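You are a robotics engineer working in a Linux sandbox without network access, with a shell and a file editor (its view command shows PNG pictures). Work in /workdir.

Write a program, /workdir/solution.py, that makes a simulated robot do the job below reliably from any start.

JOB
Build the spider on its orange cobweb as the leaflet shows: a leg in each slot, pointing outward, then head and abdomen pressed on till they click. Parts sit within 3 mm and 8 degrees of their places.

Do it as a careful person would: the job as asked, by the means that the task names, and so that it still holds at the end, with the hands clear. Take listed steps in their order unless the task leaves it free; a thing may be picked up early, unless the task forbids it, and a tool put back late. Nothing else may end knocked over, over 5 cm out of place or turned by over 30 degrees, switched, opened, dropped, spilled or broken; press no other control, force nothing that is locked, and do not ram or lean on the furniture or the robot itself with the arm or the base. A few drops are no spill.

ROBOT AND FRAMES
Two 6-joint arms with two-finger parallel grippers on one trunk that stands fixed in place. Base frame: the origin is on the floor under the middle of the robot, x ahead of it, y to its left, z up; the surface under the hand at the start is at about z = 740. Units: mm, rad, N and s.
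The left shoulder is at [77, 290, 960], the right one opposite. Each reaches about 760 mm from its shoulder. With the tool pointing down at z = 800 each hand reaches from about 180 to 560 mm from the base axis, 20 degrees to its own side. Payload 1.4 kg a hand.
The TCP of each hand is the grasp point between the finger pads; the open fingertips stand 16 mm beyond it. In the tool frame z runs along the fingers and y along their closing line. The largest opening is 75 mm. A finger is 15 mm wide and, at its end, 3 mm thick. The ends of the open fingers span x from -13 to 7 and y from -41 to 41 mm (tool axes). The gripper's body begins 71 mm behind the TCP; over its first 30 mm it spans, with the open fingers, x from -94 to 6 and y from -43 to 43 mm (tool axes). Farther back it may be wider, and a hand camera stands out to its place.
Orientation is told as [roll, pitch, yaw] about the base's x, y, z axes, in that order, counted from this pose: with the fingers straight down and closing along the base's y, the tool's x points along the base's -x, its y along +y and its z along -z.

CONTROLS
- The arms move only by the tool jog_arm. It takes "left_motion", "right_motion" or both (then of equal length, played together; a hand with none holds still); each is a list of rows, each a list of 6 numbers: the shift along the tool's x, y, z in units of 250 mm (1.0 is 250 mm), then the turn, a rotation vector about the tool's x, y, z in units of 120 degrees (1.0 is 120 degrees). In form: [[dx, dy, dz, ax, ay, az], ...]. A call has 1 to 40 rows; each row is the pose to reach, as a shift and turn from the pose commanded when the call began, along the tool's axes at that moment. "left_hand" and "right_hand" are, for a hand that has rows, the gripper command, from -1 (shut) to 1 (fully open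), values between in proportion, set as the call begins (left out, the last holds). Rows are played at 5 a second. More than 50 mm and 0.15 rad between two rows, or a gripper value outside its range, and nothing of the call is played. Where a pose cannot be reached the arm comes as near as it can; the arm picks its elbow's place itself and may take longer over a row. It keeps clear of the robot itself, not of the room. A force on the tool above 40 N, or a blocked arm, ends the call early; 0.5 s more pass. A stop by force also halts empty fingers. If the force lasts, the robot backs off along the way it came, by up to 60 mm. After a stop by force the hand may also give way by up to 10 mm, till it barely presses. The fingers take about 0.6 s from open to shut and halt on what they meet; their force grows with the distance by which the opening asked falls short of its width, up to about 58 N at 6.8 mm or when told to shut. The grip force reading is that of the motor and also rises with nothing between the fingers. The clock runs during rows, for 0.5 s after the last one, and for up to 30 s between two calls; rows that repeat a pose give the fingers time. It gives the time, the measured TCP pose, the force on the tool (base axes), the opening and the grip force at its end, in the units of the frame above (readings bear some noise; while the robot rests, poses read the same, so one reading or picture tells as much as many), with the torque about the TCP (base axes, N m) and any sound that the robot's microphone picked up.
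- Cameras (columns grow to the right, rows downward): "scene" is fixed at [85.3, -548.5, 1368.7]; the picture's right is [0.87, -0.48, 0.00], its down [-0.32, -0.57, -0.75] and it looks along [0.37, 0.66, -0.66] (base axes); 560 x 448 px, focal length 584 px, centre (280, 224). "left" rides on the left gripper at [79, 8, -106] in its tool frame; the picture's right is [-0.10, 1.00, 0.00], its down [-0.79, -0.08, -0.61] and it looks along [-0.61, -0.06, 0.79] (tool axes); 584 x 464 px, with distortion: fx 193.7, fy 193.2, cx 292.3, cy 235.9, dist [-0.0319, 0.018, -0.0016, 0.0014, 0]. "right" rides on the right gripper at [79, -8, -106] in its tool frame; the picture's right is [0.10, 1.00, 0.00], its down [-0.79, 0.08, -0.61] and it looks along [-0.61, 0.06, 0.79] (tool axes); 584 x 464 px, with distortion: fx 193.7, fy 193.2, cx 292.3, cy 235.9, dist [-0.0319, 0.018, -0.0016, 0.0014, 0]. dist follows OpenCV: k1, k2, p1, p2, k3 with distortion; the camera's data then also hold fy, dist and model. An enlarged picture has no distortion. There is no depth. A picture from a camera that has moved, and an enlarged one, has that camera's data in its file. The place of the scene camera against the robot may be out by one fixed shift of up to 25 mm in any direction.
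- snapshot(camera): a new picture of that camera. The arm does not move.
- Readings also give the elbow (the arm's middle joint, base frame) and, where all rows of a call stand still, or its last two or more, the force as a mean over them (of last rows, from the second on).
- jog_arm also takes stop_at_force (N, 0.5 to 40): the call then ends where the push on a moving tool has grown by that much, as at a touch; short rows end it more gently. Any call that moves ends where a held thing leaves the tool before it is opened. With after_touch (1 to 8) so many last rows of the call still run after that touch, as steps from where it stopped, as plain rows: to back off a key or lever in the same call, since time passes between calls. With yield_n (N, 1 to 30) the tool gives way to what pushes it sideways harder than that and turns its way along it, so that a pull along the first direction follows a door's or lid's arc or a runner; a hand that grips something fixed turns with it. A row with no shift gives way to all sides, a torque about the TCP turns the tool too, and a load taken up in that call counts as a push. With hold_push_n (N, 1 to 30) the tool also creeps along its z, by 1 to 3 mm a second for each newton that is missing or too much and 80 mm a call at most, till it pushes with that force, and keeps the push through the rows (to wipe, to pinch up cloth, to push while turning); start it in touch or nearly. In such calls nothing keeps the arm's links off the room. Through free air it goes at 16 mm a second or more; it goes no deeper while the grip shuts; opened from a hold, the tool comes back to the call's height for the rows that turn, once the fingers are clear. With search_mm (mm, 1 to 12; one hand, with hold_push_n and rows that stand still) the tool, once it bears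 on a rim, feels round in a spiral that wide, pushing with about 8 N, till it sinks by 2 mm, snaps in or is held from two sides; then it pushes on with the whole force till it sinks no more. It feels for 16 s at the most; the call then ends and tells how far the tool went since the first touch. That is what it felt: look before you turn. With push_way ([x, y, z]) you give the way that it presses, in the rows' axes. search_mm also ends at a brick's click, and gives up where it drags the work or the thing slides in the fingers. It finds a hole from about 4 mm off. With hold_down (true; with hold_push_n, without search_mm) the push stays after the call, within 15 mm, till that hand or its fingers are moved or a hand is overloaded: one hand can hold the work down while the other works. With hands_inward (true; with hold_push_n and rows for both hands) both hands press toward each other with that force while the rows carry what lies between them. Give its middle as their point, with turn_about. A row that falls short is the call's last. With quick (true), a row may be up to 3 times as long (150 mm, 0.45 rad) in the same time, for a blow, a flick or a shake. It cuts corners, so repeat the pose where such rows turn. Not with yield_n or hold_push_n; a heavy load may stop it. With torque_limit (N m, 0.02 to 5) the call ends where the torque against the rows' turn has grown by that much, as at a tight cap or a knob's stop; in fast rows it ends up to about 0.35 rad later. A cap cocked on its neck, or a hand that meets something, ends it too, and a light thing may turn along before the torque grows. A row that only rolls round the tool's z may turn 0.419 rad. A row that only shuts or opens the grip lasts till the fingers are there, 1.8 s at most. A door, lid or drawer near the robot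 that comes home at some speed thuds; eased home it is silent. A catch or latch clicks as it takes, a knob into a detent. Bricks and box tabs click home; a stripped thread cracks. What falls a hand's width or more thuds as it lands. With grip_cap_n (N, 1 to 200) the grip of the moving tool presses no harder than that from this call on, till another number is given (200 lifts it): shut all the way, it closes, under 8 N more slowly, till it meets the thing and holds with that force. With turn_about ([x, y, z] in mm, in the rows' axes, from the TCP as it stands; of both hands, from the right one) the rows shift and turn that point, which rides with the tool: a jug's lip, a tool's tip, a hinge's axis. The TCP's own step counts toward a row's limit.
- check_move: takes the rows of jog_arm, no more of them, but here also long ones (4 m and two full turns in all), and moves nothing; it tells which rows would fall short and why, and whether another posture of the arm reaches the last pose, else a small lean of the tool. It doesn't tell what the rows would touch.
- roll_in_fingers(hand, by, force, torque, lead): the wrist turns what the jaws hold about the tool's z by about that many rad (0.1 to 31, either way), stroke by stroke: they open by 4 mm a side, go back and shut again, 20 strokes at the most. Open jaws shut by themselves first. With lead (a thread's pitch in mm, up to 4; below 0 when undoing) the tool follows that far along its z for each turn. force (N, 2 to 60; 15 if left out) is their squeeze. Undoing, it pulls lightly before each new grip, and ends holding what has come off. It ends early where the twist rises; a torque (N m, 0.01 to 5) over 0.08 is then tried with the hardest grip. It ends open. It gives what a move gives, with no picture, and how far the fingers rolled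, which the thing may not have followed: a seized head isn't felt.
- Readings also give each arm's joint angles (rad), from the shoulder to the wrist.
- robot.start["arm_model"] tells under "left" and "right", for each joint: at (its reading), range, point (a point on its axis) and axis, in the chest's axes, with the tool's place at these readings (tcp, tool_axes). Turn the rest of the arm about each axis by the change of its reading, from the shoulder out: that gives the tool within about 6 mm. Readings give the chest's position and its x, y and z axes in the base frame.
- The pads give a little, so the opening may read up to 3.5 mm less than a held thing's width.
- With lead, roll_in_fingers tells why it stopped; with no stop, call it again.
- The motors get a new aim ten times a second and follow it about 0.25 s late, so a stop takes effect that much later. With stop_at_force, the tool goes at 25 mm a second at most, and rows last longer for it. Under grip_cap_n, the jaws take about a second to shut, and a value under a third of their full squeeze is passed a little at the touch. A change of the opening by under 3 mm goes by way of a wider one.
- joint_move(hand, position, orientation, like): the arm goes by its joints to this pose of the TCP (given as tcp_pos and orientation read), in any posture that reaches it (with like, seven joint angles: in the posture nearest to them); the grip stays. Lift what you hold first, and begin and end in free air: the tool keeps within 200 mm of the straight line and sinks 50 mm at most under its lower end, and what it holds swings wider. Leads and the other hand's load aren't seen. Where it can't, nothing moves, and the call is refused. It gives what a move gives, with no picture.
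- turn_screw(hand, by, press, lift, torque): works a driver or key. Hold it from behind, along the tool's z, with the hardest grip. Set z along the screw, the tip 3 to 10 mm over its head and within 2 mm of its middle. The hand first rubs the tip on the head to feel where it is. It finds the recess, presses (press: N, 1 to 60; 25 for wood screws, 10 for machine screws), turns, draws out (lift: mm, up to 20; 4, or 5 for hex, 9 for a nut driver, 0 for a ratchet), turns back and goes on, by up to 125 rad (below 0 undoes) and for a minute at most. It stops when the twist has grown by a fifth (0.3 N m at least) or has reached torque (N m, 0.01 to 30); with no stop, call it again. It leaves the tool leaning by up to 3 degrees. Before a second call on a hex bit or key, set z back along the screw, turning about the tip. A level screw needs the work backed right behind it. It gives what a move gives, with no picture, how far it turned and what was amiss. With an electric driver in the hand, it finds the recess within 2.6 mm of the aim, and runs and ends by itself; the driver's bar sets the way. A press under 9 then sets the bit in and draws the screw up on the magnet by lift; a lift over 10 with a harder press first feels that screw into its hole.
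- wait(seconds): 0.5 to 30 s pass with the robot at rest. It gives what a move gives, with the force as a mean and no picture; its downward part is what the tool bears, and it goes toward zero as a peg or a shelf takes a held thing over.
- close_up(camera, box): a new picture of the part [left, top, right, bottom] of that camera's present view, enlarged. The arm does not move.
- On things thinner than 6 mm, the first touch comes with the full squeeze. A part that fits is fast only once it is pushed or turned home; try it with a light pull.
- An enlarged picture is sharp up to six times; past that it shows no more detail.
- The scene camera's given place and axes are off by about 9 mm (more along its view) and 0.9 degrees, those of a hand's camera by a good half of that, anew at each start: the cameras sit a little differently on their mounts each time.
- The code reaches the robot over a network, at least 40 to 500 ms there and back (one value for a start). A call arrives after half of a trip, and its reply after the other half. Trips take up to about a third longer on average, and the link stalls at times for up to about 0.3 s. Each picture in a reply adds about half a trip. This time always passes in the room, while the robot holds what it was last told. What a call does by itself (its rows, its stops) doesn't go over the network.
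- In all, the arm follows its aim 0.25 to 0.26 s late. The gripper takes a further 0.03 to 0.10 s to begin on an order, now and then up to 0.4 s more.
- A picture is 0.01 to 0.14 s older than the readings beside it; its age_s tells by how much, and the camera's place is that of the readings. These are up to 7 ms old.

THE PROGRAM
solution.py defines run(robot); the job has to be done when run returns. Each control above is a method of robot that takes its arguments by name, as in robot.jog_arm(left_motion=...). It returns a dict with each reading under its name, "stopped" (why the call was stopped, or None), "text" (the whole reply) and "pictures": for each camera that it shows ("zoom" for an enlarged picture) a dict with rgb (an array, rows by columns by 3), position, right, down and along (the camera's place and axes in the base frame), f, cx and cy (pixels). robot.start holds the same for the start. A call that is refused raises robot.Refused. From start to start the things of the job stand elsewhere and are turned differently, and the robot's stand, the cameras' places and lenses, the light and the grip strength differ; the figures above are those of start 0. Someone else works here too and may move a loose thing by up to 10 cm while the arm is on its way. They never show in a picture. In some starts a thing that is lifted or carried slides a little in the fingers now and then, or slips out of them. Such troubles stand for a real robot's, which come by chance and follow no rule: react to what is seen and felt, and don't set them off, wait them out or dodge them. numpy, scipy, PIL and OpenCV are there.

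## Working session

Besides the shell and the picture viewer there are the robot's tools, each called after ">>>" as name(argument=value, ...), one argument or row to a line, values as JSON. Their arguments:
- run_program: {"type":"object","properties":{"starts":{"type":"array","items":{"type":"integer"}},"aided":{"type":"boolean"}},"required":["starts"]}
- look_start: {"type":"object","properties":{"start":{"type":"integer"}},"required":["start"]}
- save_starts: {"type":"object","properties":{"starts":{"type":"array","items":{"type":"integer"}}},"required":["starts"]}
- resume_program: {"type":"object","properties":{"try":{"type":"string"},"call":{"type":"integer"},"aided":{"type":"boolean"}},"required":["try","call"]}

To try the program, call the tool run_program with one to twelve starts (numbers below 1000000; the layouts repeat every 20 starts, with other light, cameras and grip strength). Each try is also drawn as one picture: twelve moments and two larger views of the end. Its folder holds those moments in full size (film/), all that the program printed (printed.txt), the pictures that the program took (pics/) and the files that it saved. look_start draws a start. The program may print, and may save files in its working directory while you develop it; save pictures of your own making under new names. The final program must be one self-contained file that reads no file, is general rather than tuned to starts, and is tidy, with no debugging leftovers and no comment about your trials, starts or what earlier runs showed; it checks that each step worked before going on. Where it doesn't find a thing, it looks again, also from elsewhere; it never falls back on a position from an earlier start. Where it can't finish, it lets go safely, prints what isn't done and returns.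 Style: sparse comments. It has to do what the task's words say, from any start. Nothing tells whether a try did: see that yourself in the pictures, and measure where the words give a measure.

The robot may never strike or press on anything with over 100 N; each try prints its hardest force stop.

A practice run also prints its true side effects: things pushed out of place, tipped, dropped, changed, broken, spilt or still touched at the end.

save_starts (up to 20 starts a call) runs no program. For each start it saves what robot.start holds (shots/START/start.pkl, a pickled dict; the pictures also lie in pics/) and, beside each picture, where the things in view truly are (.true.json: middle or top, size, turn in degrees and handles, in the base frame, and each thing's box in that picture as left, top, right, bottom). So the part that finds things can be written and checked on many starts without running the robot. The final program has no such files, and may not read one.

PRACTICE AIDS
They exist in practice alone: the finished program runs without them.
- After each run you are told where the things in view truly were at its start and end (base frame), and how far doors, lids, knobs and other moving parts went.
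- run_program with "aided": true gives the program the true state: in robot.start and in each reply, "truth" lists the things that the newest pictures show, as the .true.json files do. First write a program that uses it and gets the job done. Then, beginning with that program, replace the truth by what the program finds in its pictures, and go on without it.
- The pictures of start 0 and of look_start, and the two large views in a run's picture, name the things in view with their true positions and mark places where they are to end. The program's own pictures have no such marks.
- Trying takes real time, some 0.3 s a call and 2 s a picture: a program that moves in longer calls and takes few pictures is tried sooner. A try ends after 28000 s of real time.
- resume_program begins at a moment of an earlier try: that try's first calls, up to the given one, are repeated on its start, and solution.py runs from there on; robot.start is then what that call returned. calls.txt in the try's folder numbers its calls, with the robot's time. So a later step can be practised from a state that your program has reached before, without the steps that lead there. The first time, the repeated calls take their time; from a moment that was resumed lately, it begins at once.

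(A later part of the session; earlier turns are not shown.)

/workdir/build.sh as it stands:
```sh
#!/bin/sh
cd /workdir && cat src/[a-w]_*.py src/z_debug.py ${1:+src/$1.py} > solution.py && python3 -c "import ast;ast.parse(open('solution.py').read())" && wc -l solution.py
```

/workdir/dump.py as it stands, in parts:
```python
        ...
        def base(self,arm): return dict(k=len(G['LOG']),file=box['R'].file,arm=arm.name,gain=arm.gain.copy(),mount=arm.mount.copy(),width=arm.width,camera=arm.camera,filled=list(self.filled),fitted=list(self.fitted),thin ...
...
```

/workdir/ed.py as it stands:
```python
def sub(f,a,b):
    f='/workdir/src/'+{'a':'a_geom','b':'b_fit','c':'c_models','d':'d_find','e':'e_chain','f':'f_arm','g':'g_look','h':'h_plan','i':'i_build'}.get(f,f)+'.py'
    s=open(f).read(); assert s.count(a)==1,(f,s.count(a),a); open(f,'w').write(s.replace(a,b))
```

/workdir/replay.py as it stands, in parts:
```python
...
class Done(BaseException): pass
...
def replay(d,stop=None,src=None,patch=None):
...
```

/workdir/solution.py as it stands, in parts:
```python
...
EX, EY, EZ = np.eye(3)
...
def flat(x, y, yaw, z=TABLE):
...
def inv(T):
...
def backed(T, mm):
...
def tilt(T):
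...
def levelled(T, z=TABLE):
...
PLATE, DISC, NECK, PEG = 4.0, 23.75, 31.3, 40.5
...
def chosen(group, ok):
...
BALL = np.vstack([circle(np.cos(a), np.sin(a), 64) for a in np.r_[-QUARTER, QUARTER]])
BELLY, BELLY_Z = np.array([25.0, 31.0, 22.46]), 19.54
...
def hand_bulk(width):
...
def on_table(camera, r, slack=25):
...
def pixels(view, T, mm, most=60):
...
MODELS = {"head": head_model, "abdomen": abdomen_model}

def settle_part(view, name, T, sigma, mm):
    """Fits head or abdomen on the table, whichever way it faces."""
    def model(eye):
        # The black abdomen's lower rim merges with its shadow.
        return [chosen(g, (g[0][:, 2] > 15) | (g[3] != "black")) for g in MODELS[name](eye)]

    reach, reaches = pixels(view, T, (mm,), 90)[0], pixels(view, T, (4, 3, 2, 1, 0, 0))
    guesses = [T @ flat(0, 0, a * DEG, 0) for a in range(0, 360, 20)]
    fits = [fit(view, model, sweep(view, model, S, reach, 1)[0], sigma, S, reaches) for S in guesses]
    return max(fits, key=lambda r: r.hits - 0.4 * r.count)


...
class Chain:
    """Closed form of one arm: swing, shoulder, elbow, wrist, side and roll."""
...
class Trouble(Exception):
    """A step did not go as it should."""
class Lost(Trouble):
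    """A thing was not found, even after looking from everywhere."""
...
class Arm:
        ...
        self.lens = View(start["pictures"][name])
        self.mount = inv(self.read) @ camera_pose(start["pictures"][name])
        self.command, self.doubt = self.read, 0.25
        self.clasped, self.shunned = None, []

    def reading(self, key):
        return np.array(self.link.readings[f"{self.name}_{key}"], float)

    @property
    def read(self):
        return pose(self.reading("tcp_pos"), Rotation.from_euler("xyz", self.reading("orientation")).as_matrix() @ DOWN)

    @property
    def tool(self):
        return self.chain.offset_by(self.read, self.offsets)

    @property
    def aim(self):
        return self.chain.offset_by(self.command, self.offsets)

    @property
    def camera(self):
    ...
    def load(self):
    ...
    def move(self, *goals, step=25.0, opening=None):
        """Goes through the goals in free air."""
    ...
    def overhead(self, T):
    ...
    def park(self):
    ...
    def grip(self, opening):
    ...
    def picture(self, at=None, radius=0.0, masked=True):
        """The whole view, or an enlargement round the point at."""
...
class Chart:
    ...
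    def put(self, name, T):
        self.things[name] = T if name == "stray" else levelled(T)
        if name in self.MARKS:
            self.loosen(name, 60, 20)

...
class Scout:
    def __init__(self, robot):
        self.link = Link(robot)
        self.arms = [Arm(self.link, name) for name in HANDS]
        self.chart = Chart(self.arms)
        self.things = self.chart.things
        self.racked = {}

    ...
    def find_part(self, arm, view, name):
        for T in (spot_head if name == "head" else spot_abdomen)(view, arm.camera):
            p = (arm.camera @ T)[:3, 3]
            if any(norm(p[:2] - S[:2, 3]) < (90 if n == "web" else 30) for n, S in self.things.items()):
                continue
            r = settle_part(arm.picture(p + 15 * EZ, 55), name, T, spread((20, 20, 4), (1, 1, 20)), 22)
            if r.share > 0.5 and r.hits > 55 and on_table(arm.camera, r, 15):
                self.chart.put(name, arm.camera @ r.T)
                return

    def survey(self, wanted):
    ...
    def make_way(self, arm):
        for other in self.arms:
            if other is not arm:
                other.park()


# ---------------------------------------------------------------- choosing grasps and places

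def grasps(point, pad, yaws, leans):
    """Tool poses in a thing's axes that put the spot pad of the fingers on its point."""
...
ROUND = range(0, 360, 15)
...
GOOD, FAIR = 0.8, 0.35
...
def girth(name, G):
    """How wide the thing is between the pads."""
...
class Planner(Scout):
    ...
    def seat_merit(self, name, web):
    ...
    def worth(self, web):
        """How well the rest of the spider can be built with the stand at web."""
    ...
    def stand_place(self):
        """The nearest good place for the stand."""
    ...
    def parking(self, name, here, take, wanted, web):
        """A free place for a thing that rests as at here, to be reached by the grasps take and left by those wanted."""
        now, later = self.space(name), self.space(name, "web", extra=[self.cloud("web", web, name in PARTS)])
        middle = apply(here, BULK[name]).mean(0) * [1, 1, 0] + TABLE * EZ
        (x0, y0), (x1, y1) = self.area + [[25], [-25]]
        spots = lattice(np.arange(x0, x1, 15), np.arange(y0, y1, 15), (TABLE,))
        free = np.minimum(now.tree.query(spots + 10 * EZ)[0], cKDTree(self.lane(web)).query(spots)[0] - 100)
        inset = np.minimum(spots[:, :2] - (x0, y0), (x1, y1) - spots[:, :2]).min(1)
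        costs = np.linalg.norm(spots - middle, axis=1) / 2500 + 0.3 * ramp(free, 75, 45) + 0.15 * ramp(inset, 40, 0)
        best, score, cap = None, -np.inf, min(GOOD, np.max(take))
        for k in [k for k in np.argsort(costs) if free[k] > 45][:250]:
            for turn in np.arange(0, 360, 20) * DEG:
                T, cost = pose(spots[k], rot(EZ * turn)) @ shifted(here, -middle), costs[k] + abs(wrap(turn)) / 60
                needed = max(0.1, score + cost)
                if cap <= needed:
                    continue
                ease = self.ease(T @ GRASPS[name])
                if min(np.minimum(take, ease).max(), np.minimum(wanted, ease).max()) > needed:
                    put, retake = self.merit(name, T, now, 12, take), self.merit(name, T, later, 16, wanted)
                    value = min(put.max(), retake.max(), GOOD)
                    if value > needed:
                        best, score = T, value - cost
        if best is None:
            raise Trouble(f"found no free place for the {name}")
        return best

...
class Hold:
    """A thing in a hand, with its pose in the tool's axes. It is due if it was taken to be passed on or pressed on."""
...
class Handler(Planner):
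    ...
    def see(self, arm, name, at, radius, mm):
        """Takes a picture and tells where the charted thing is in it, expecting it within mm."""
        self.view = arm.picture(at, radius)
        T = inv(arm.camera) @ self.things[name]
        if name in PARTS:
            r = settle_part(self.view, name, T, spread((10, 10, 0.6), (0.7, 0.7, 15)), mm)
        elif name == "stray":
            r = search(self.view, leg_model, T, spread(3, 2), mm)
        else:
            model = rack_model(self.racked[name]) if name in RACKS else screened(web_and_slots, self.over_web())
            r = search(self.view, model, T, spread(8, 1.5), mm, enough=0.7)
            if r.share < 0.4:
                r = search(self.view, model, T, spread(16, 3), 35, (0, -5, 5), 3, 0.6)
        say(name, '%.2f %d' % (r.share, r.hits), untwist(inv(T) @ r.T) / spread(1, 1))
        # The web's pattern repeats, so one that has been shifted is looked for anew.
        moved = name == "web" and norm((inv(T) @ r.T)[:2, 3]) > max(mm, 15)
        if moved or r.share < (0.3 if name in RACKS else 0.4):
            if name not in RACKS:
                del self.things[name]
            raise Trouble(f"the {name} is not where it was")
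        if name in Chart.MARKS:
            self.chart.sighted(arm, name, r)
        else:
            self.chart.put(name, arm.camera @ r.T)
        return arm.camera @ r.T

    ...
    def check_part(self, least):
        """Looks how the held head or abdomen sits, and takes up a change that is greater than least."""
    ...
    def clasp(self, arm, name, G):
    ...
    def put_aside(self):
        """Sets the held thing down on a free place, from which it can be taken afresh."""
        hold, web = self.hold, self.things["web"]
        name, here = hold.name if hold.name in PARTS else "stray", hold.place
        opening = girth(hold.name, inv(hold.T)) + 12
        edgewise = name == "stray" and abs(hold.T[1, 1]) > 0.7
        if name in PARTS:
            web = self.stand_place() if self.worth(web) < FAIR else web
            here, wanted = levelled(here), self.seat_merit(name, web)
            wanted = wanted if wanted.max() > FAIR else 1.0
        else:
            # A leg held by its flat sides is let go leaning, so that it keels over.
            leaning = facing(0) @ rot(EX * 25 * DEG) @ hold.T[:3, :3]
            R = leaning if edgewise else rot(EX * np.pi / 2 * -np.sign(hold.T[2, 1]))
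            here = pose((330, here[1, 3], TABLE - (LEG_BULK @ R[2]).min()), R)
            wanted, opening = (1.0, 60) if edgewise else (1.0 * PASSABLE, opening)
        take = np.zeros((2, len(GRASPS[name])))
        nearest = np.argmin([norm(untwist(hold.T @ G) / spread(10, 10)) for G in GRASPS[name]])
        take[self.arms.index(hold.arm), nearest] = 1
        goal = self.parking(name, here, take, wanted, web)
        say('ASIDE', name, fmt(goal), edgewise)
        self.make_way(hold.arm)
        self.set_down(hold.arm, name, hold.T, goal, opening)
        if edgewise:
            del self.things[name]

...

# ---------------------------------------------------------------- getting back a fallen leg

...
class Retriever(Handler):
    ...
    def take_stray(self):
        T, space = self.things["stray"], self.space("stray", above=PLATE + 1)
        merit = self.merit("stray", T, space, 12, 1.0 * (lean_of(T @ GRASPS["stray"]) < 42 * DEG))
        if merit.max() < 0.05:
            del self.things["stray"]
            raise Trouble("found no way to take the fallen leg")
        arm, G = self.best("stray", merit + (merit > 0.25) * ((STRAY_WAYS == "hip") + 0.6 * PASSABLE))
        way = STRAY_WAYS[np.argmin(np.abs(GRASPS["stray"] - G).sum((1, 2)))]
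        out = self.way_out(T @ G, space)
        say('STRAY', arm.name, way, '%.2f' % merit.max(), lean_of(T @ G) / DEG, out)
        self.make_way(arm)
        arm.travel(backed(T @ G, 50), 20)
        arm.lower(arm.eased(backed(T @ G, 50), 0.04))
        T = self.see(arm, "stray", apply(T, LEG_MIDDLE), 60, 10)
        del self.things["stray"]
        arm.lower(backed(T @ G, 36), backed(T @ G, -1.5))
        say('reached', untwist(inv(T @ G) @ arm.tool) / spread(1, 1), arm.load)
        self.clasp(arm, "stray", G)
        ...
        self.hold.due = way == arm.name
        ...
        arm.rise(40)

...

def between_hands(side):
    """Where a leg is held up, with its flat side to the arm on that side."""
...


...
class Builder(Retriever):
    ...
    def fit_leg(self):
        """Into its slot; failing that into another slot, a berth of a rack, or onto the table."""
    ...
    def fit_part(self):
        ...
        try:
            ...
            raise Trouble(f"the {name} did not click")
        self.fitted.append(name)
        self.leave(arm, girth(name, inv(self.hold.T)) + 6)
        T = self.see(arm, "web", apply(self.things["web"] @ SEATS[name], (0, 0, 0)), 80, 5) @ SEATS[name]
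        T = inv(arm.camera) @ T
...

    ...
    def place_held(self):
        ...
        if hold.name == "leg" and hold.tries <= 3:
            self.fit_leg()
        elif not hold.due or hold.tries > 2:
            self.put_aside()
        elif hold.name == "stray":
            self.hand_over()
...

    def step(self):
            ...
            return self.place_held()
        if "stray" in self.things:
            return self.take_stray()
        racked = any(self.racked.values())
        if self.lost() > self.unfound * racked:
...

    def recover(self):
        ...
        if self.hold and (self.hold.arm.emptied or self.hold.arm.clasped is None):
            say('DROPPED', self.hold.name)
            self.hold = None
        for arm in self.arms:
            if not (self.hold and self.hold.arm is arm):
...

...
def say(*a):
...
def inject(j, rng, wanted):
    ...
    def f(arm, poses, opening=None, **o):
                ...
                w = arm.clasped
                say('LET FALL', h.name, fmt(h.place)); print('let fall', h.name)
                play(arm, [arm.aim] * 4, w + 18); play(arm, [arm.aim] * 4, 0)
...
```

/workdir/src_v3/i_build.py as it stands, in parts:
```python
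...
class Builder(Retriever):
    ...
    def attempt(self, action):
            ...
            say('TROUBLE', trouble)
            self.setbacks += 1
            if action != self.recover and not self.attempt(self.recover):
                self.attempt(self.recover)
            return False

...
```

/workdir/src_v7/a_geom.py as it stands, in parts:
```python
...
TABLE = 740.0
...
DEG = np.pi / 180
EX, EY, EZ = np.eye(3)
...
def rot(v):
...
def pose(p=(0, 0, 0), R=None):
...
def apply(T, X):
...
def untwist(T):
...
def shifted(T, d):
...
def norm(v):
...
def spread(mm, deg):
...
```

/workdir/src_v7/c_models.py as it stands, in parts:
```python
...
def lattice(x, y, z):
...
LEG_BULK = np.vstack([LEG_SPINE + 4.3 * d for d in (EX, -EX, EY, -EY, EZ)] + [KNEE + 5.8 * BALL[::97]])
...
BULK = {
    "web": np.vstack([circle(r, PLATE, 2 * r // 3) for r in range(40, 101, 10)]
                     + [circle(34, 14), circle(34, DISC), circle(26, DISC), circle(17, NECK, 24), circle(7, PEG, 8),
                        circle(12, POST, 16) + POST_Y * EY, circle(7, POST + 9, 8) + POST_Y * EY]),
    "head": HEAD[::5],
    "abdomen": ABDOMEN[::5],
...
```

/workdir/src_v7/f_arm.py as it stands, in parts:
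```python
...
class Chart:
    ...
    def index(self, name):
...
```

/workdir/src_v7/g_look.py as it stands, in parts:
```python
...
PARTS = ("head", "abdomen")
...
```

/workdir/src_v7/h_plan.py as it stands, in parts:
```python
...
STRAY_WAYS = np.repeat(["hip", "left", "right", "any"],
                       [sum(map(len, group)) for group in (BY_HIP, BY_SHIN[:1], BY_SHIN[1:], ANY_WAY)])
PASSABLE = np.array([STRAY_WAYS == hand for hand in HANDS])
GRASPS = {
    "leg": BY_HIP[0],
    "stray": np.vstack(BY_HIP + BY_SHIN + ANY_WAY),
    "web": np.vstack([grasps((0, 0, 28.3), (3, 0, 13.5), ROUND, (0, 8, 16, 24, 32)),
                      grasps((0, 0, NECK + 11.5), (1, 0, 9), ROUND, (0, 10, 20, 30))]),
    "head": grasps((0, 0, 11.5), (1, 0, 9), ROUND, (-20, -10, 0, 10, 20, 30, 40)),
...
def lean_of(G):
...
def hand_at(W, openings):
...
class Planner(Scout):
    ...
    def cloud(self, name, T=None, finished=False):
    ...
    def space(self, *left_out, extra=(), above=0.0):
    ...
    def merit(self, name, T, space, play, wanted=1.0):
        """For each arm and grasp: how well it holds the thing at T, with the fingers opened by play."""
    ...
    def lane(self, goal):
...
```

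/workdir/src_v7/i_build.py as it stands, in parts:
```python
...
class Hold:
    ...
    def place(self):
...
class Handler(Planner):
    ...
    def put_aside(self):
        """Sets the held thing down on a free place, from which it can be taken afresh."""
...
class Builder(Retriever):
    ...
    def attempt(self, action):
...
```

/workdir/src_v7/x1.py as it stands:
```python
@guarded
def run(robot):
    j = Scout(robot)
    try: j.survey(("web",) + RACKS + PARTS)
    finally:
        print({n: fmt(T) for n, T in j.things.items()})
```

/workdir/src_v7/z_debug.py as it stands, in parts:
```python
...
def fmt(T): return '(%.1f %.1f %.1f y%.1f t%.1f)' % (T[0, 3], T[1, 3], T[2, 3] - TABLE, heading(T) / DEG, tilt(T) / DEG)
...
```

View /workdir/m1.png

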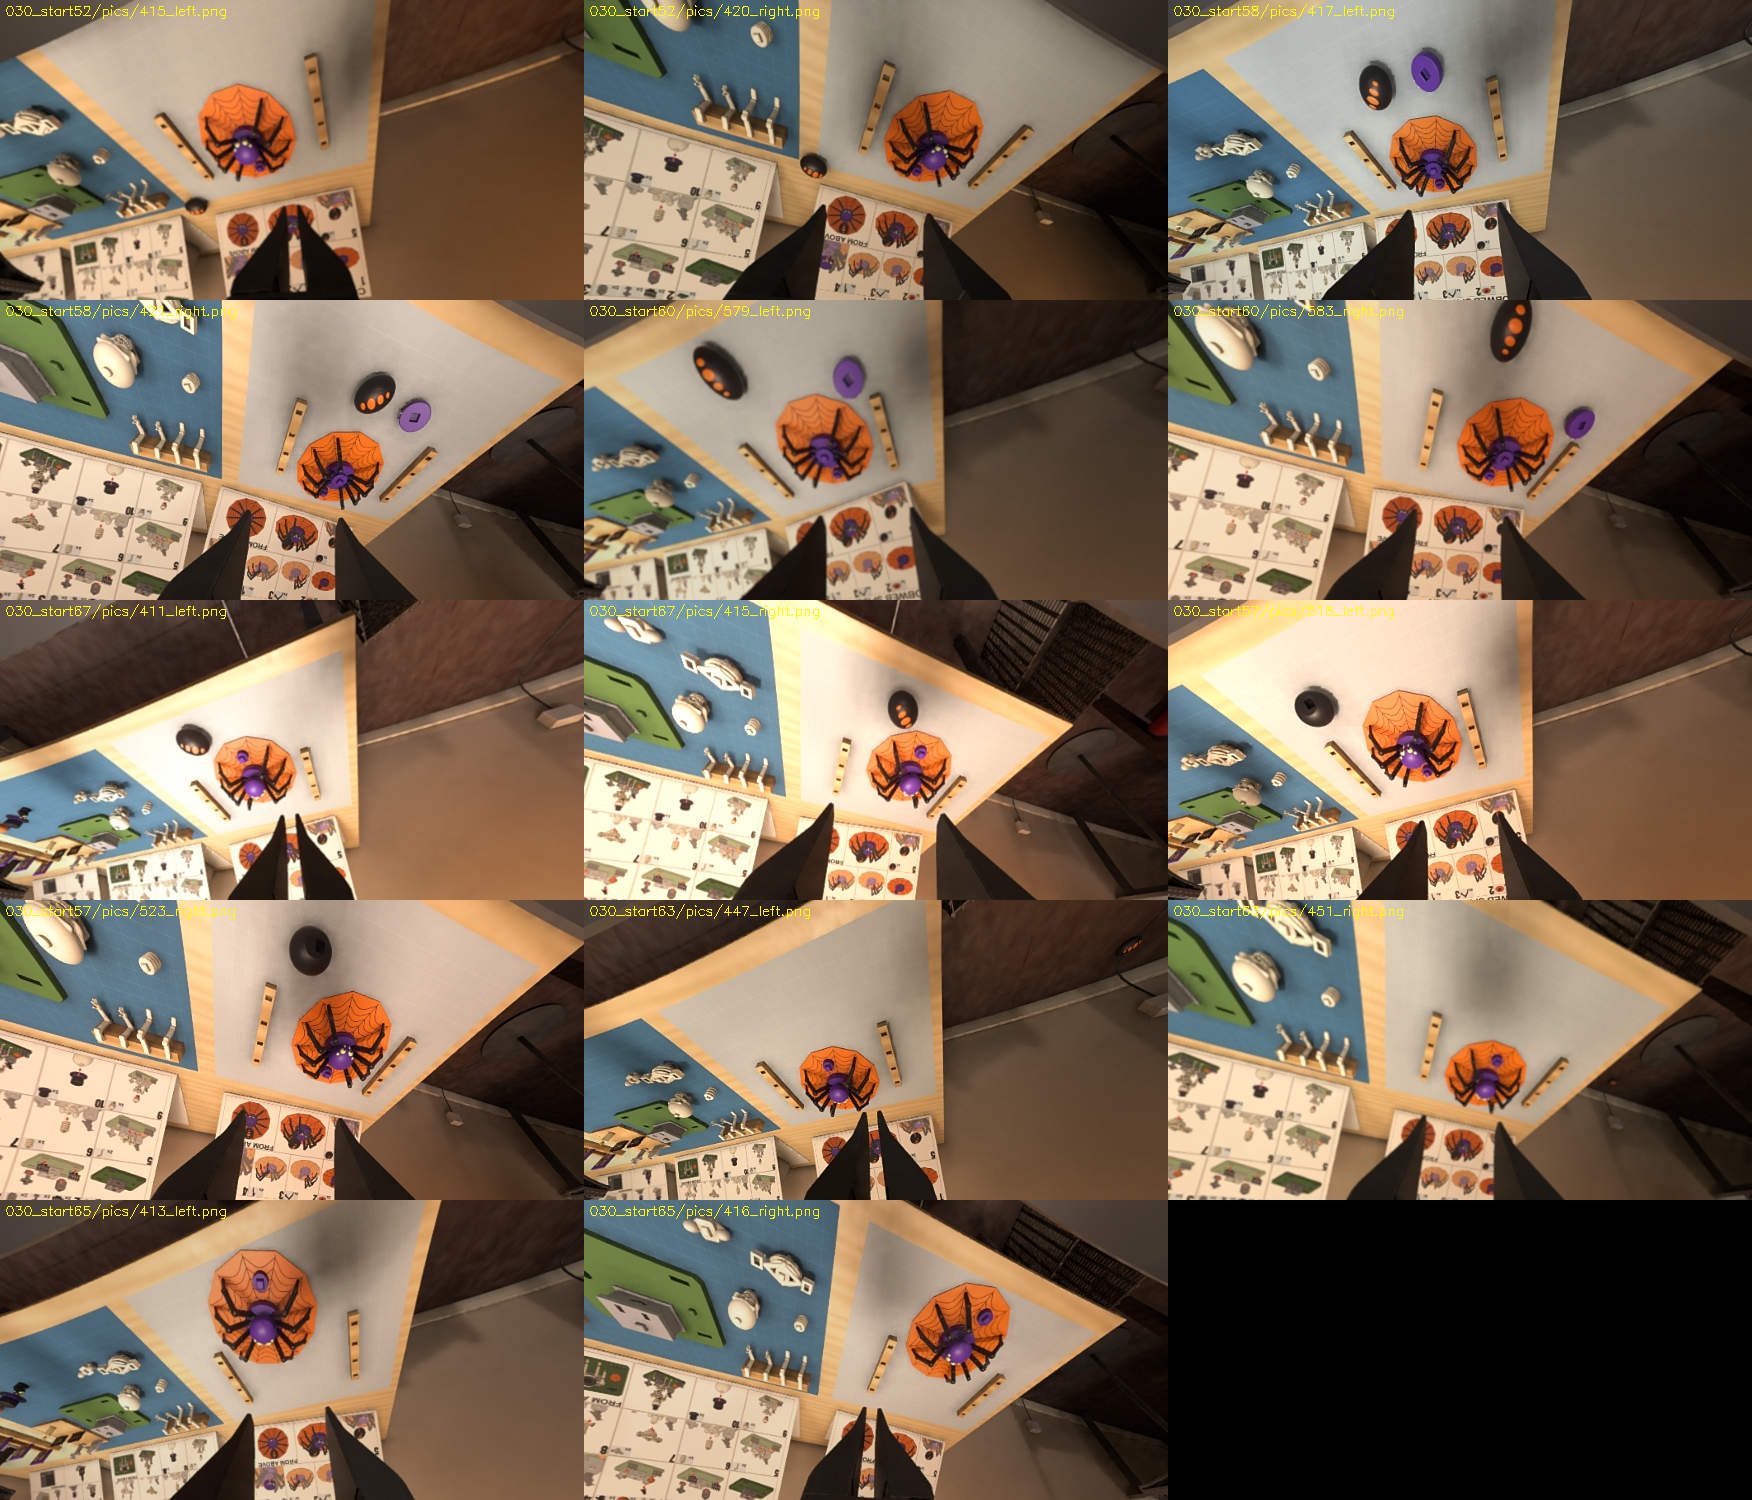

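```bash
cd /workdir && cat src/a_geom.py | sed -n 1,98p; cat > k13.py <<'E'
import replay,numpy as np,pickle
G,J,R=replay.replay('runs/038_start31',stop=285)
globals().update({k:v for k,v in G.items() if not k.startswith('__')})
print({n:fmt(T) for n,T in J.things.items()},J.area,J.hold.name,J.hold.arm.name)
print(J.hold.T)
hold=J.hold
k=np.argmin([norm(untwist(hold.T @ g) / spread(10, 10)) for g in GRASPS['stray']]);print(k,STRAY_WAYS[k],untwist(hold.T@GRASPS['stray'][k])/spread(1,1))
Rr=rot(EX * np.pi / 2 * -np.sign(hold.T[2, 1]));here=pose((330, hold.place[1, 3], TABLE - (LEG_BULK @ Rr[2]).min()), Rr)
W=here@GRASPS['stray'][k];print(lean_of(W)/DEG, (hand_at(W[None],np.array([19.5]))[0,:,2]-TABLE).min())
pickle.dump((J.things,J.area,J.racked,J.filled,hold.T,[a.offsets for a in J.arms]),open('p31.pkl','wb'))
E
python3 k13.py
```

```text
import itertools

import cv2
import numpy as np
from scipy.ndimage import gaussian_filter, gaussian_filter1d, map_coordinates
from scipy.optimize import linear_sum_assignment
from scipy.spatial import cKDTree
from scipy.spatial.transform import Rotation

TABLE = 740.0
HANDS = ("left", "right")
DOWN = np.diag([-1.0, 1.0, -1.0])
DEG = np.pi / 180
EX, EY, EZ = np.eye(3)


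# ---------------------------------------------------------------- geometry

def rot(v):
    return cv2.Rodrigues(np.asarray(v, float))[0]


def rotvec(R):
    return Rotation.from_matrix(R[:3, :3]).as_rotvec()


def pose(p=(0, 0, 0), R=None):
    T = np.eye(4)
    T[:3, 3] = p
    if R is not None:
        T[:3, :3] = R
    return T


def flat(x, y, yaw, z=TABLE):
    return pose((x, y, z), rot(EZ * yaw))


def inv(T):
    return pose(-T[:3, :3].T @ T[:3, 3], T[:3, :3].T)


def apply(T, X):
    return np.asarray(X, float) @ T[:3, :3].T + T[:3, 3]


def twist(v):
    return pose(v[:3], rot(v[3:]))


def untwist(T):
    return np.r_[T[:3, 3], rotvec(T)]


def shifted(T, d):
    return pose(d) @ T


def backed(T, mm):
    return T @ pose(-mm * EZ)


def heading(T):
    return np.arctan2(T[1, 0] - T[0, 1], T[0, 0] + T[1, 1])


def tilt(T):
    return np.arccos(np.clip(T[2, 2], -1, 1))


def levelled(T, z=TABLE):
    return flat(T[0, 3], T[1, 3], heading(T), z)


def wrap(a):
    return (a + np.pi) % (2 * np.pi) - np.pi


def unit(v):
    return v / (np.linalg.norm(v, axis=-1, keepdims=True) + 1e-12)


def norm(v):
    return float(np.linalg.norm(v))


def facing(yaw, lean=0.0):
    """Tool axes with the hand camera looking along yaw and the fingers leaning that way."""
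    return rot(EZ * yaw) @ rot(-EY * lean) @ DOWN


def ramp(x, a, b):
    return np.clip((x - a) / (b - a), 0, 1)


def spread(mm, deg):
    return np.r_[np.broadcast_to(mm, 3), np.broadcast_to(deg, 3) * DEG].astype(float)

Setback: the web is not where it was
let fall leg
Setback: injected
Setback: the leg would not go in
let fall leg
Setback: injected
Setback: found no free place for the stray
calls 285 pics 93 cpu 72
{'rack0': '(492.3 171.7 0.0 y90.0 t0.0)', 'rack1': '(493.0 -111.4 0.0 y-89.9 t0.0)', 'head': '(328.0 223.3 0.0 y127.2 t0.0)', 'abdomen': '(309.1 -116.0 0.0 y-118.2 t0.0)', 'web': '(387.3 56.4 0.0 y-93.6 t0.0)'} [[ 279.45 -179.85]
 [ 583.4   246.49]] stray left
[[ -0.59   0.22  -0.78  42.53]
 [ -0.8    0.     0.6  -11.72]
 [  0.13   0.98   0.17   3.49]
 [  0.     0.     0.     1.  ]]
43 any [-1.05  0.   -0.66  0.    0.43 -0.  ]
11.999999999999986 1.9516880202422726
```

```bash
cd /workdir && cat >> k13.py <<'E'
self=J;name='stray';web=J.things['web']
take=np.zeros((2,len(GRASPS[name])));take[0,k]=1;wanted=1.0*PASSABLE
now, later = self.space(name), self.space(name, "web", extra=[self.cloud("web", web, name in PARTS)])
middle = apply(here, BULK[name]).mean(0) * [1, 1, 0] + TABLE * EZ
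(x0, y0), (x1, y1) = self.area + [[25], [-25]]
spots = lattice(np.arange(x0, x1, 15), np.arange(y0, y1, 15), (TABLE,))
free = np.minimum(now.tree.query(spots + 10 * EZ)[0], cKDTree(self.lane(web)).query(spots)[0] - 100)
print((free>45).sum(),(free>35).sum(),(free>25).sum())
for s in spots[free>35]:
    b=[]
    for turn in np.arange(0,360,20)*DEG:
        T=pose(s, rot(EZ * turn)) @ shifted(here, -middle)
        p,r=self.merit(name, T, now, 12, take).max(), self.merit(name, T, later, 16, wanted).max()
        b.append((min(p,r),p,r))
    b=np.array(b);print(s[:2],b[np.argmax(b[:,0])],b.max(0))
E
python3 k13.py | tail -60
```

```text
 [  0.     0.     0.     1.  ]]
43 any [-1.05  0.   -0.66  0.    0.43 -0.  ]
11.999999999999986 1.9516880202422726
26 56 106
[ 364.45 -154.85] [0.   0.   0.95] [0.   0.04 0.99]
[364.45 -79.85] [0.94 0.94 0.99] [0.94 0.94 0.99]
[ 379.45 -154.85] [0.   0.   0.95] [0.   0.   0.99]
[ 379.45 -139.85] [0.   0.   0.99] [0.   0.27 0.99]
[ 379.45 -124.85] [0.76 0.76 0.79] [0.76 0.94 0.99]
[ 379.45 -109.85] [0.54 0.94 0.54] [0.54 0.94 0.99]
[379.45 -94.85] [0.65 0.94 0.65] [0.65 0.94 0.99]
[379.45 -79.85] [0.94 0.94 0.95] [0.94 0.94 0.99]
[ 394.45 -154.85] [0.   0.   0.95] [0.   0.   0.99]
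[454.45 -64.85] [0.25 0.25 0.39] [0.25 0.65 0.99]
[469.45 -64.85] [0.   0.   0.38] [0.   0.   0.99]
[469.45 220.15] [0. 0. 0.] [0.   0.94 0.  ]
[484.45 -64.85] [0.   0.   0.38] [0.   0.   0.99]
[484.45 -49.85] [0.   0.   0.99] [0.   0.   0.99]
[484.45 220.15] [0.   0.94 0.  ] [0.   0.94 0.  ]
[499.45 -64.85] [0.   0.   0.38] [0.   0.   0.99]
[499.45 -49.85] [0.   0.   0.98] [0.   0.   0.99]
[499.45 -34.85] [0.   0.   0.72] [0.   0.   0.95]
[499.45 -19.85] [0.2  0.2  0.25] [0.2  0.28 0.61]
[499.45 220.15] [0.   0.94 0.  ] [0.   0.94 0.  ]
[514.45 -64.85] [0.   0.   0.06] [0.   0.   0.99]
[514.45 -49.85] [0.   0.   0.25] [0.   0.   0.95]
[514.45 -34.85] [0. 0. 0.] [0.   0.   0.95]
[514.45 -19.85] [0. 0. 0.] [0.   0.   0.99]
[514.45  -4.85] [0. 0. 0.] [0.   0.05 0.65]
[514.45  10.15] [0.  0.3 0. ] [0.   0.56 0.25]
[514.45 115.15] [0.   0.94 0.  ] [0.   0.94 0.  ]
[514.45 220.15] [0.   0.94 0.  ] [0.   0.94 0.  ]
[529.45 -64.85] [0. 0. 0.] [0.   0.   0.99]
[529.45 -49.85] [0. 0. 0.] [0.   0.   0.99]
[529.45 -34.85] [0. 0. 0.] [0.   0.   0.89]
[529.45 -19.85] [0. 0. 0.] [0.   0.   0.85]
[529.45  -4.85] [0. 0. 0.] [0.   0.   0.21]
[529.45  10.15] [0. 0. 0.] [0.   0.   0.53]
[529.45  25.15] [0.01 0.21 0.01] [0.01 0.24 0.01]
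[529.45  40.15] [0.  0.5 0. ] [0.  0.7 0. ]
[529.45  55.15] [0.   0.94 0.  ] [0.   0.94 0.  ]
[529.45  70.15] [0.   0.94 0.  ] [0.   0.94 0.  ]
[529.45  85.15] [0.   0.94 0.  ] [0.   0.94 0.  ]
[529.45 100.15] [0.   0.94 0.  ] [0.   0.94 0.  ]
[529.45 115.15] [0.   0.94 0.  ] [0.   0.94 0.  ]
[529.45 220.15] [0.   0.94 0.  ] [0.   0.94 0.  ]
[544.45 -64.85] [0. 0. 0.] [0.   0.   0.99]
[544.45 -49.85] [0. 0. 0.] [0.   0.   0.67]
[544.45 -34.85] [0. 0. 0.] [0.   0.   0.61]
[544.45 -19.85] [0. 0. 0.] [0.   0.   0.74]
[544.45  -4.85] [0. 0. 0.] [0.   0.   0.42]
[544.45  10.15] [0. 0. 0.] [0.   0.   0.52]
[544.45  25.15] [0. 0. 0.] [0.   0.   0.16]
[544.45  40.15] [0. 0. 0.] [0. 0. 0.]
[544.45  55.15] [0.   0.13 0.  ] [0.   0.31 0.  ]
[544.45  70.15] [0.   0.56 0.  ] [0.   0.71 0.  ]
[544.45  85.15] [0.   0.94 0.  ] [0.   0.94 0.  ]
[544.45 100.15] [0.   0.94 0.  ] [0.   0.94 0.  ]
[544.45 115.15] [0.   0.94 0.  ] [0.   0.94 0.  ]
[544.45 220.15] [0.   0.94 0.  ] [0.   0.94 0.  ]
```

```bash
cd /workdir && python3 - <<'E'
from ed import sub
sub('c','''ABDOMEN = BALL * BELLY + BELLY_Z * EZ
''','''ABDOMEN = BALL * BELLY + BELLY_Z * EZ
UPSET = {"head": pose(27 * EZ, rot(EY * np.pi)), "abdomen": pose((BELLY_Z + BELLY[2]) * EZ, rot(EY * np.pi))}
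''')
sub('h','''    "head": grasps((0, 0, 11.5), (1, 0, 9), ROUND, (-20, -10, 0, 10, 20, 30, 40)),
    "abdomen": grasps((0, 0, BELLY_Z), (2.5, 0, 9), (90, 270, 0, 180), range(-30, 46, 5)),
''','''    "head": np.vstack([grasps((0, 0, 11.5), (1, 0, 9), ROUND, (-20, -10, 0, 10, 20, 30, 40)),
                       UPSET["head"] @ grasps((0, 0, 19), (1, 0, 9), ROUND[::2], (-15, 0, 15, 30))]),
    "abdomen": np.vstack([grasps((0, 0, BELLY_Z), (2.5, 0, 9), SQUARE, range(-30, 46, 5)),
                          UPSET["abdomen"] @ grasps((0, 0, BELLY[2]), (2.5, 0, 9), SQUARE, (-15, 0, 15, 30))]),
''')
sub('h','''ROUND = range(0, 360, 15)
''','''ROUND, SQUARE = range(0, 360, 15), (90, 270, 0, 180)
''')
E
./build.sh x4; cat > k14.py <<'E'
import pickle,numpy as np
G_={'__name__':'s'};exec(open('solution.py').read(),G_);globals().update({k:v for k,v in G_.items() if not k.startswith('__')})
st=pickle.load(open('shots/0/start.pkl','rb'))
ch={s:Chain(st['arm_model'][n],np.array(st['chest position'],float)) for s,n in((1,'left'),(-1,'right'))}
for name in PARTS:
  A=GRASPS[name];under=A[lean_of(A)>2]
  for g in under[:4] if name=='head' else under[:12]:
    side=1
    Gs=A[(lean_of(A)<21*DEG)&(np.abs(A[:,:3,1]@g[:3,1])<0.2)]
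    best=[]
    for x in (300,340,380,420):
      for z in (880,930,980):
        for yaw in (-15,0,15):
         for tip in (-15,0,15):
          O=np.array([pose((x,0,z),rot(EZ*yaw*DEG)@rot(EX*(90+tip)*side*DEG)@rot(EZ*a*DEG)) for a in ROUND])
          room=np.minimum(ch[side].room(O@g)[:,None],ch[-side].room(O[:,None]@Gs))
          i,j=np.unravel_index(np.argmax(room),room.shape)
          best.append((round(room.max(),2),x,z,yaw,tip,ROUND[i],round(lean_of(Gs[j])/DEG)))
    b0=max(b for b in best if b[1:5]==(340,930,0,0))
    print(name,round(180-lean_of(g)/DEG),sorted(best)[-1],b0)
E
python3 k14.py
```

```text
2142 solution.py
head 15 (np.float64(0.48), 340, 980, 15, 0, 225, 20) (np.float64(0.31), 340, 930, 0, 0, 330, 20)
head 0 (np.float64(0.45), 340, 980, 0, 15, 195, 20) (np.float64(0.19), 340, 930, 0, 0, 240, 20)
head 15 (np.float64(0.51), 420, 980, 0, 15, 210, 20) (np.float64(0.15), 340, 930, 0, 0, 150, 20)
head 30 (np.float64(0.61), 420, 980, -15, 15, 180, 20) (np.float64(0.19), 340, 930, 0, 0, 150, 20)
abdomen 15 (np.float64(0.49), 340, 980, -15, 0, 60, 20) (np.float64(0.32), 340, 930, 0, 0, 60, 20)
abdomen 0 (np.float64(0.47), 340, 980, 0, 15, 285, 20) (np.float64(0.21), 340, 930, 0, 0, 330, 20)
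abdomen 15 (np.float64(0.51), 380, 980, 0, 15, 300, 20) (np.float64(0.14), 340, 930, 0, 0, 240, 20)
abdomen 30 (np.float64(0.59), 420, 980, -15, 15, 285, 20) (np.float64(0.18), 340, 930, 0, 0, 240, 20)
abdomen 15 (np.float64(0.49), 340, 980, -15, 0, 240, 20) (np.float64(0.32), 340, 930, 0, 0, 240, 20)
abdomen 0 (np.float64(0.47), 340, 980, 0, 15, 105, 20) (np.float64(0.21), 340, 930, 0, 0, 150, 20)
abdomen 15 (np.float64(0.51), 380, 980, 0, 15, 120, 20) (np.float64(0.14), 340, 930, 0, 0, 60, 20)
abdomen 30 (np.float64(0.59), 420, 980, -15, 15, 105, 20) (np.float64(0.18), 340, 930, 0, 0, 60, 20)
abdomen 15 (np.float64(0.49), 340, 980, -15, 0, 330, 20) (np.float64(0.32), 340, 930, 0, 0, 330, 20)
abdomen 0 (np.float64(0.47), 340, 980, 0, 15, 195, 20) (np.float64(0.21), 340, 930, 0, 0, 240, 20)
abdomen 15 (np.float64(0.51), 380, 980, 0, 15, 210, 20) (np.float64(0.14), 340, 930, 0, 0, 150, 20)
abdomen 30 (np.float64(0.59), 420, 980, -15, 15, 195, 20) (np.float64(0.18), 340, 930, 0, 0, 150, 20)
```

```bash
cd /workdir && python3 - <<'E'
from ed import sub
sub('d','''def settle_part(view, name, T, sigma, mm):
    """Fits head or abdomen on the table, whichever way it faces."""
    def model(eye):
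        # The black abdomen's lower rim merges with its shadow.
        return [chosen(g, (g[0][:, 2] > 15) | (g[3] != "black")) for g in MODELS[name](eye)]

    reach, reaches = pixels(view, T, (mm,), 90)[0], pixels(view, T, (4, 3, 2, 1, 0, 0))
    guesses = [T @ flat(0, 0, a * DEG, 0) for a in range(0, 360, 20)]
    fits''','''def spun(T):
    return [T @ flat(0, 0, a * DEG, 0) for a in range(0, 360, 20)]


def settle_part(view, name, guesses, sigma, mm):
    """The best fit of head or abdomen from any of the guesses."""
    def model(eye):
        # The black abdomen's lower rim merges with its shadow.
        return [chosen(g, ((g[0][:, 2] - BELLY_Z) * np.sign(eye[2]) > -4.5) | (g[3] != "black"))
                for g in MODELS[name](eye)]

    reach, reaches = pixels(view, guesses[0], (mm,), 90)[0], pixels(view, guesses[0], (4, 3, 2, 1, 0, 0))
    fits''')
sub('a','''def wrap(a):''','''def askew(T):
    """Whether a head or an abdomen is off its base."""
    return T[2, 3] > TABLE + 18 or tilt(T) > 25 * DEG


def wrap(a):''')
sub('f','''self.things[name] = T if name == "stray" else levelled(T)''','''self.things[name] = T if name == "stray" or (name in MODELS and askew(T)) else levelled(T)''')
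sub('g','''        for T in (spot_head if name == "head" else spot_abdomen)(view, arm.camera):
            p = (arm.camera @ T)[:3, 3]
            if any(norm(p[:2] - S[:2, 3]) < (90 if n == "web" else 30) for n, S in self.things.items()):
                continue
            r = settle_part(arm.picture(p + 15 * EZ, 55), name, T, spread((20, 20, 4), (1, 1, 20)), 22)
            if r.share > 0.5 and r.hits > 55 and on_table(arm.camera, r, 15):
                self.chart.put(name, arm.camera @ r.T)
                return
''','''        """One that has fallen may also lie on its crown, or on the stand."""
        fell = name in self.fallen
        places = [arm.camera @ T for T in (spot_head if name == "head" else spot_abdomen)(view, arm.camera)]
        places = [T for T in places
                  if all(norm((T - S)[:2, 3]) > (90 if n == "web" else 30) for n, S in self.things.items())]
        if fell and "web" in self.things:
            places.append(shifted(self.things["web"], PEG * EZ))
        for T in places:
            near, T = arm.picture(apply(T, 15 * EZ), 55), inv(arm.camera) @ T
            r = settle_part(near, name, spun(T) + (spun(T @ UPSET[name]) if fell else []),
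                            spread((20, 20, 4), (6, 6, 20) if fell else (1, 1, 20)), 22)
            say('find', name, '%.2f %d' % (r.share, r.hits), fmt(arm.camera @ r.T))
            if r.share > 0.5 and r.hits > (40 if fell else 55) and (fell or on_table(arm.camera, r, 15)):
                self.chart.put(name, arm.camera @ r.T)
                return
''')
sub('g','self.racked = {}','self.racked, self.fallen = {}, set()')
sub('i','''        if name in PARTS:
            r = settle_part(self.view, name, T, spread((10, 10, 0.6), (0.7, 0.7, 15)), mm)
''','''        if name in PARTS and askew(self.things[name]):
            r = settle_part(self.view, name, [T], spread((10, 10, 3), (8, 8, 15)), mm)
        elif name in PARTS:
            r = settle_part(self.view, name, spun(T), spread((10, 10, 0.6), (0.7, 0.7, 15)), mm)
''')
sub('i','''        if name in PARTS:
            web = self.stand_place() if self.worth(web) < FAIR else web
            here, wanted = levelled(here), self.seat_merit(name, web)
            wanted = wanted if wanted.max() > FAIR else 1.0
''','''        if hold.overturned:
            here, wanted = levelled(here @ UPSET[name]) @ UPSET[name], 1.0
        elif name in PARTS:
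            web = self.stand_place() if self.worth(web) < FAIR else web
            here, wanted = levelled(here), self.seat_merit(name, web)
''')
sub('i','''        goal = self.parking(name, here, take, wanted, web)
''','''        self.setbacks += 1
        goal = self.parking(name, here, take, np.maximum(wanted, 0.2), web)
''')
sub('i','''    @property
    def ray(self):''','''    @property
    def overturned(self):
        return self.name in PARTS and self.T[2, 2] > 0

    @property
    def ray(self):''')
sub('i','''def between_hands(side):''','''    def take_fallen(self, name):
        merit = self.merit(name, self.things[name], self.space(name), 16)
        if merit.max() < 0.1:
            del self.things[name]
            raise Lost(f"found no way to take the fallen {name}")
        arm, G = self.best(name, merit)
        say('FALLEN', name, arm.name, fmt(self.things[name]), '%.2f %.0f' % (merit.max(), lean_of(G) / DEG))
        self.make_way(arm)
        self.take(arm, name, G)

    def turn_over(self):
        """The other hand takes the overturned head or abdomen from the far side."""
        hold, giver, name = self.hold, self.hold.arm, self.hold.name
        taker, G = self.arms[giver is self.arms[0]], GRASPS[name]
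        gap = cKDTree(apply(inv(hold.T), hand_bulk(giver.width))).query(hand_at(G, girth(name, G)))[0].min(1)
        G = G[(lean_of(G) < 21 * DEG) & (gap > 9)]
        offers = np.array(spun(pose((380, 0, 970), rot(EX * 105 * DEG * giver.side))))
        room = np.minimum(giver.room(offers @ inv(hold.T))[:, None], taker.room(backed(offers[:, None] @ G, 40)))
        i, j = np.unravel_index(np.argmax(room), room.shape)
        say('TURN', i, lean_of(G[j]) / DEG, room.max())
        giver.move(giver.overhead(giver.aim), offers[i] @ inv(hold.T))
        T, W = hold.place, hold.place @ G[j]
        taker.move(backed(W, 60), opening=75)
        self.view = taker.picture(apply(T, 15 * EZ), 55)
        r = settle_part(self.view, name, spun(inv(taker.camera) @ T), spread(5, (10, 10, 15)), 20)
        say('taker sees', '%.2f %d' % (r.share, r.hits), untwist(inv(T) @ taker.camera @ r.T) / spread(1, 1))
        if r.share < 0.35:
            raise Trouble(f"the other hand does not see the {name}")
        seen = taker.camera @ r.T
        W = shifted(W, apply(seen, 15 * EZ) - apply(T, 15 * EZ))
        taker.move(backed(W, 36), W, step=8)
        self.clasp(taker, name, G[j])
        self.hold = Hold(taker, name, inv(taker.tool) @ seen)
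        giver.grip(75)
        giver.move(backed(giver.aim, 60), step=10)
        giver.park()
        self.check_part(0)


def between_hands(side):''')
sub('i','''        other.park()


    def take_fallen''','''        other.park()

    def take_fallen''')
sub('i','''            self.fit_leg()
        elif not hold.due''','''            self.fit_leg()
        elif hold.overturned and hold.tries <= 2:
            self.turn_over()
        elif not hold.due''')
sub('i','''        if "stray" in self.things:
            return self.take_stray()
''','''        for name in loose:
            if askew(self.things[name]):
                return self.take_fallen(name)
        if "stray" in self.things:
            return self.take_stray()
''')
sub('i','''            say('DROPPED', self.hold.name)
''','''            say('DROPPED', self.hold.name)
            self.fallen.add(self.hold.name)
''')
sub('i','''        self.fitted.append(name)
''','''        self.fitted.append(name)
        self.fallen.discard(name)
''')
sub('i','''raise Trouble("found no way to take the fallen leg")''','''raise Lost("found no way to take the fallen leg")''')
sub('i','getting back a fallen leg','getting back what has fallen')
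sub('h','''        for k in [k for k in np.argsort(costs) if free[k] > 45][:250]:''','''        for k in [k for k in np.argsort(costs) if free[k] > (45 if name in PARTS else 30)][:250]:''')
sub('h','''                if cap <= needed:
                    continue''','''                if cap <= needed or (free[k] < 55 and now.tree.query(self.cloud(name, T))[0].min() < 8):
                    continue''')
E
./build.sh x4; cat > k15.py <<'E'
import pickle,numpy as np,replay,json,cv2,sys
G_={'__name__':'s'};exec(open('solution.py').read(),G_);globals().update({k:v for k,v in G_.items() if not k.startswith('__')})
# overturned parts in old zooms
for run,name in (('038_start26','head'),('030_start58','head'),('030_start60','head'),('030_start57','abdomen'),('030_start63','abdomen'),('030_start55','head')):
    out=[]
    def patch(G):
        sp=G['settle_part']
        def f(view,n,T,sigma,mm):
            r=sp(view,n,T,sigma,mm)
            if n==name and len(out)<14 and any('LET FALL '+name in s or 'DROPPED '+name in s for s in G['SAID']):
                q=settle_part(view,n,spun(T)+spun(T@UPSET[n]),spread((20,20,4),(6,6,20)),22)
                d=inv(T)@q.T
                out.append('  %s old %.2f new %.2f %d z %.1f tilt %.0f'%(G['SAID'][-1][:5],r.share,q.share,q.hits,d[2,3],tilt(d)/DEG))
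                if len(out)==9: raise replay.Done()
            return r
        G['settle_part']=f
    print(run);replay.replay('runs/'+run,patch=patch);print('\n'.join(out))
E
timeout 570 python3 k15.py 2>&1 | grep -v "^Setback\|^let fall\|^calls"
```

```text
2211 solution.py
038_start26
  #35 D old 0.45 new 0.87 78 z 22.4 tilt 161
  #35 D old 0.09 new 0.14 13 z 26.2 tilt 179
  #35 D old 0.03 new 0.00 0 z 27.0 tilt 180
  #35 D old 0.30 new 0.76 68 z 20.5 tilt 163
  #35 D old 0.07 new 0.08 7 z 25.2 tilt 179
  #35 D old 0.59 new 0.87 78 z 21.5 tilt 160
  #35 D old 0.05 new 0.00 0 z 27.0 tilt 180
  #35 D old 0.31 new 0.74 67 z 20.7 tilt 164
  #35 D old 0.00 new 0.00 0 z 0.0 tilt 0
030_start58
DIVERGED at 8 close_up jog_arm

030_start60
DIVERGED at 8 close_up jog_arm

030_start57
DIVERGED at 8 close_up jog_arm

030_start63
DIVERGED at 8 close_up jog_arm

030_start55
DIVERGED at 8 close_up jog_arm
```

```bash
cd /workdir && cat > mk13.py <<'E'
import re,textwrap
s=open('src/i_build.py').read()
t=textwrap.dedent(s[s.index('    def turn_over'):s.index('def between_hands')])
t=t.replace('def turn_over','def upset').replace('lean_of(G) < 21 * DEG','lean_of(G) > 159 * DEG').replace('rot(EX * 105 * DEG * giver.side)','rot(EX * -75 * DEG * giver.side)').replace('spun(inv(taker.camera) @ T)','[inv(taker.camera) @ T]').replace('r.share < 0.35','r.share < 0.1')
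open('src/x13.py','w').write(t+'''
@guarded
def run(robot):
    b = Builder(robot)
    b.attempt(b.step); b.attempt(b.step)
    for name in PARTS:
        def flip():
            merit = b.merit(name, b.things[name], b.space(name), 16)
            arm, G = b.best(name, merit)
            b.make_way(arm); b.take(arm, name, G)
            upset(b); b.put_aside()
        b.attempt(flip)
        b.things.pop(name, None); b.fallen.add(name); b.setbacks = 0
        say("INJECTED", name)
        for _ in range(8):
            b.attempt(b.step)
            if b.setbacks > 6 or not b.hold and name in b.things and not askew(b.things[name]): break
        print(name, b.setbacks, name in b.things and fmt(b.things[name]))
    for arm in b.arms: arm.park()
''')
E
python3 mk13.py && ./build.sh x13
```

```text
2254 solution.py
```

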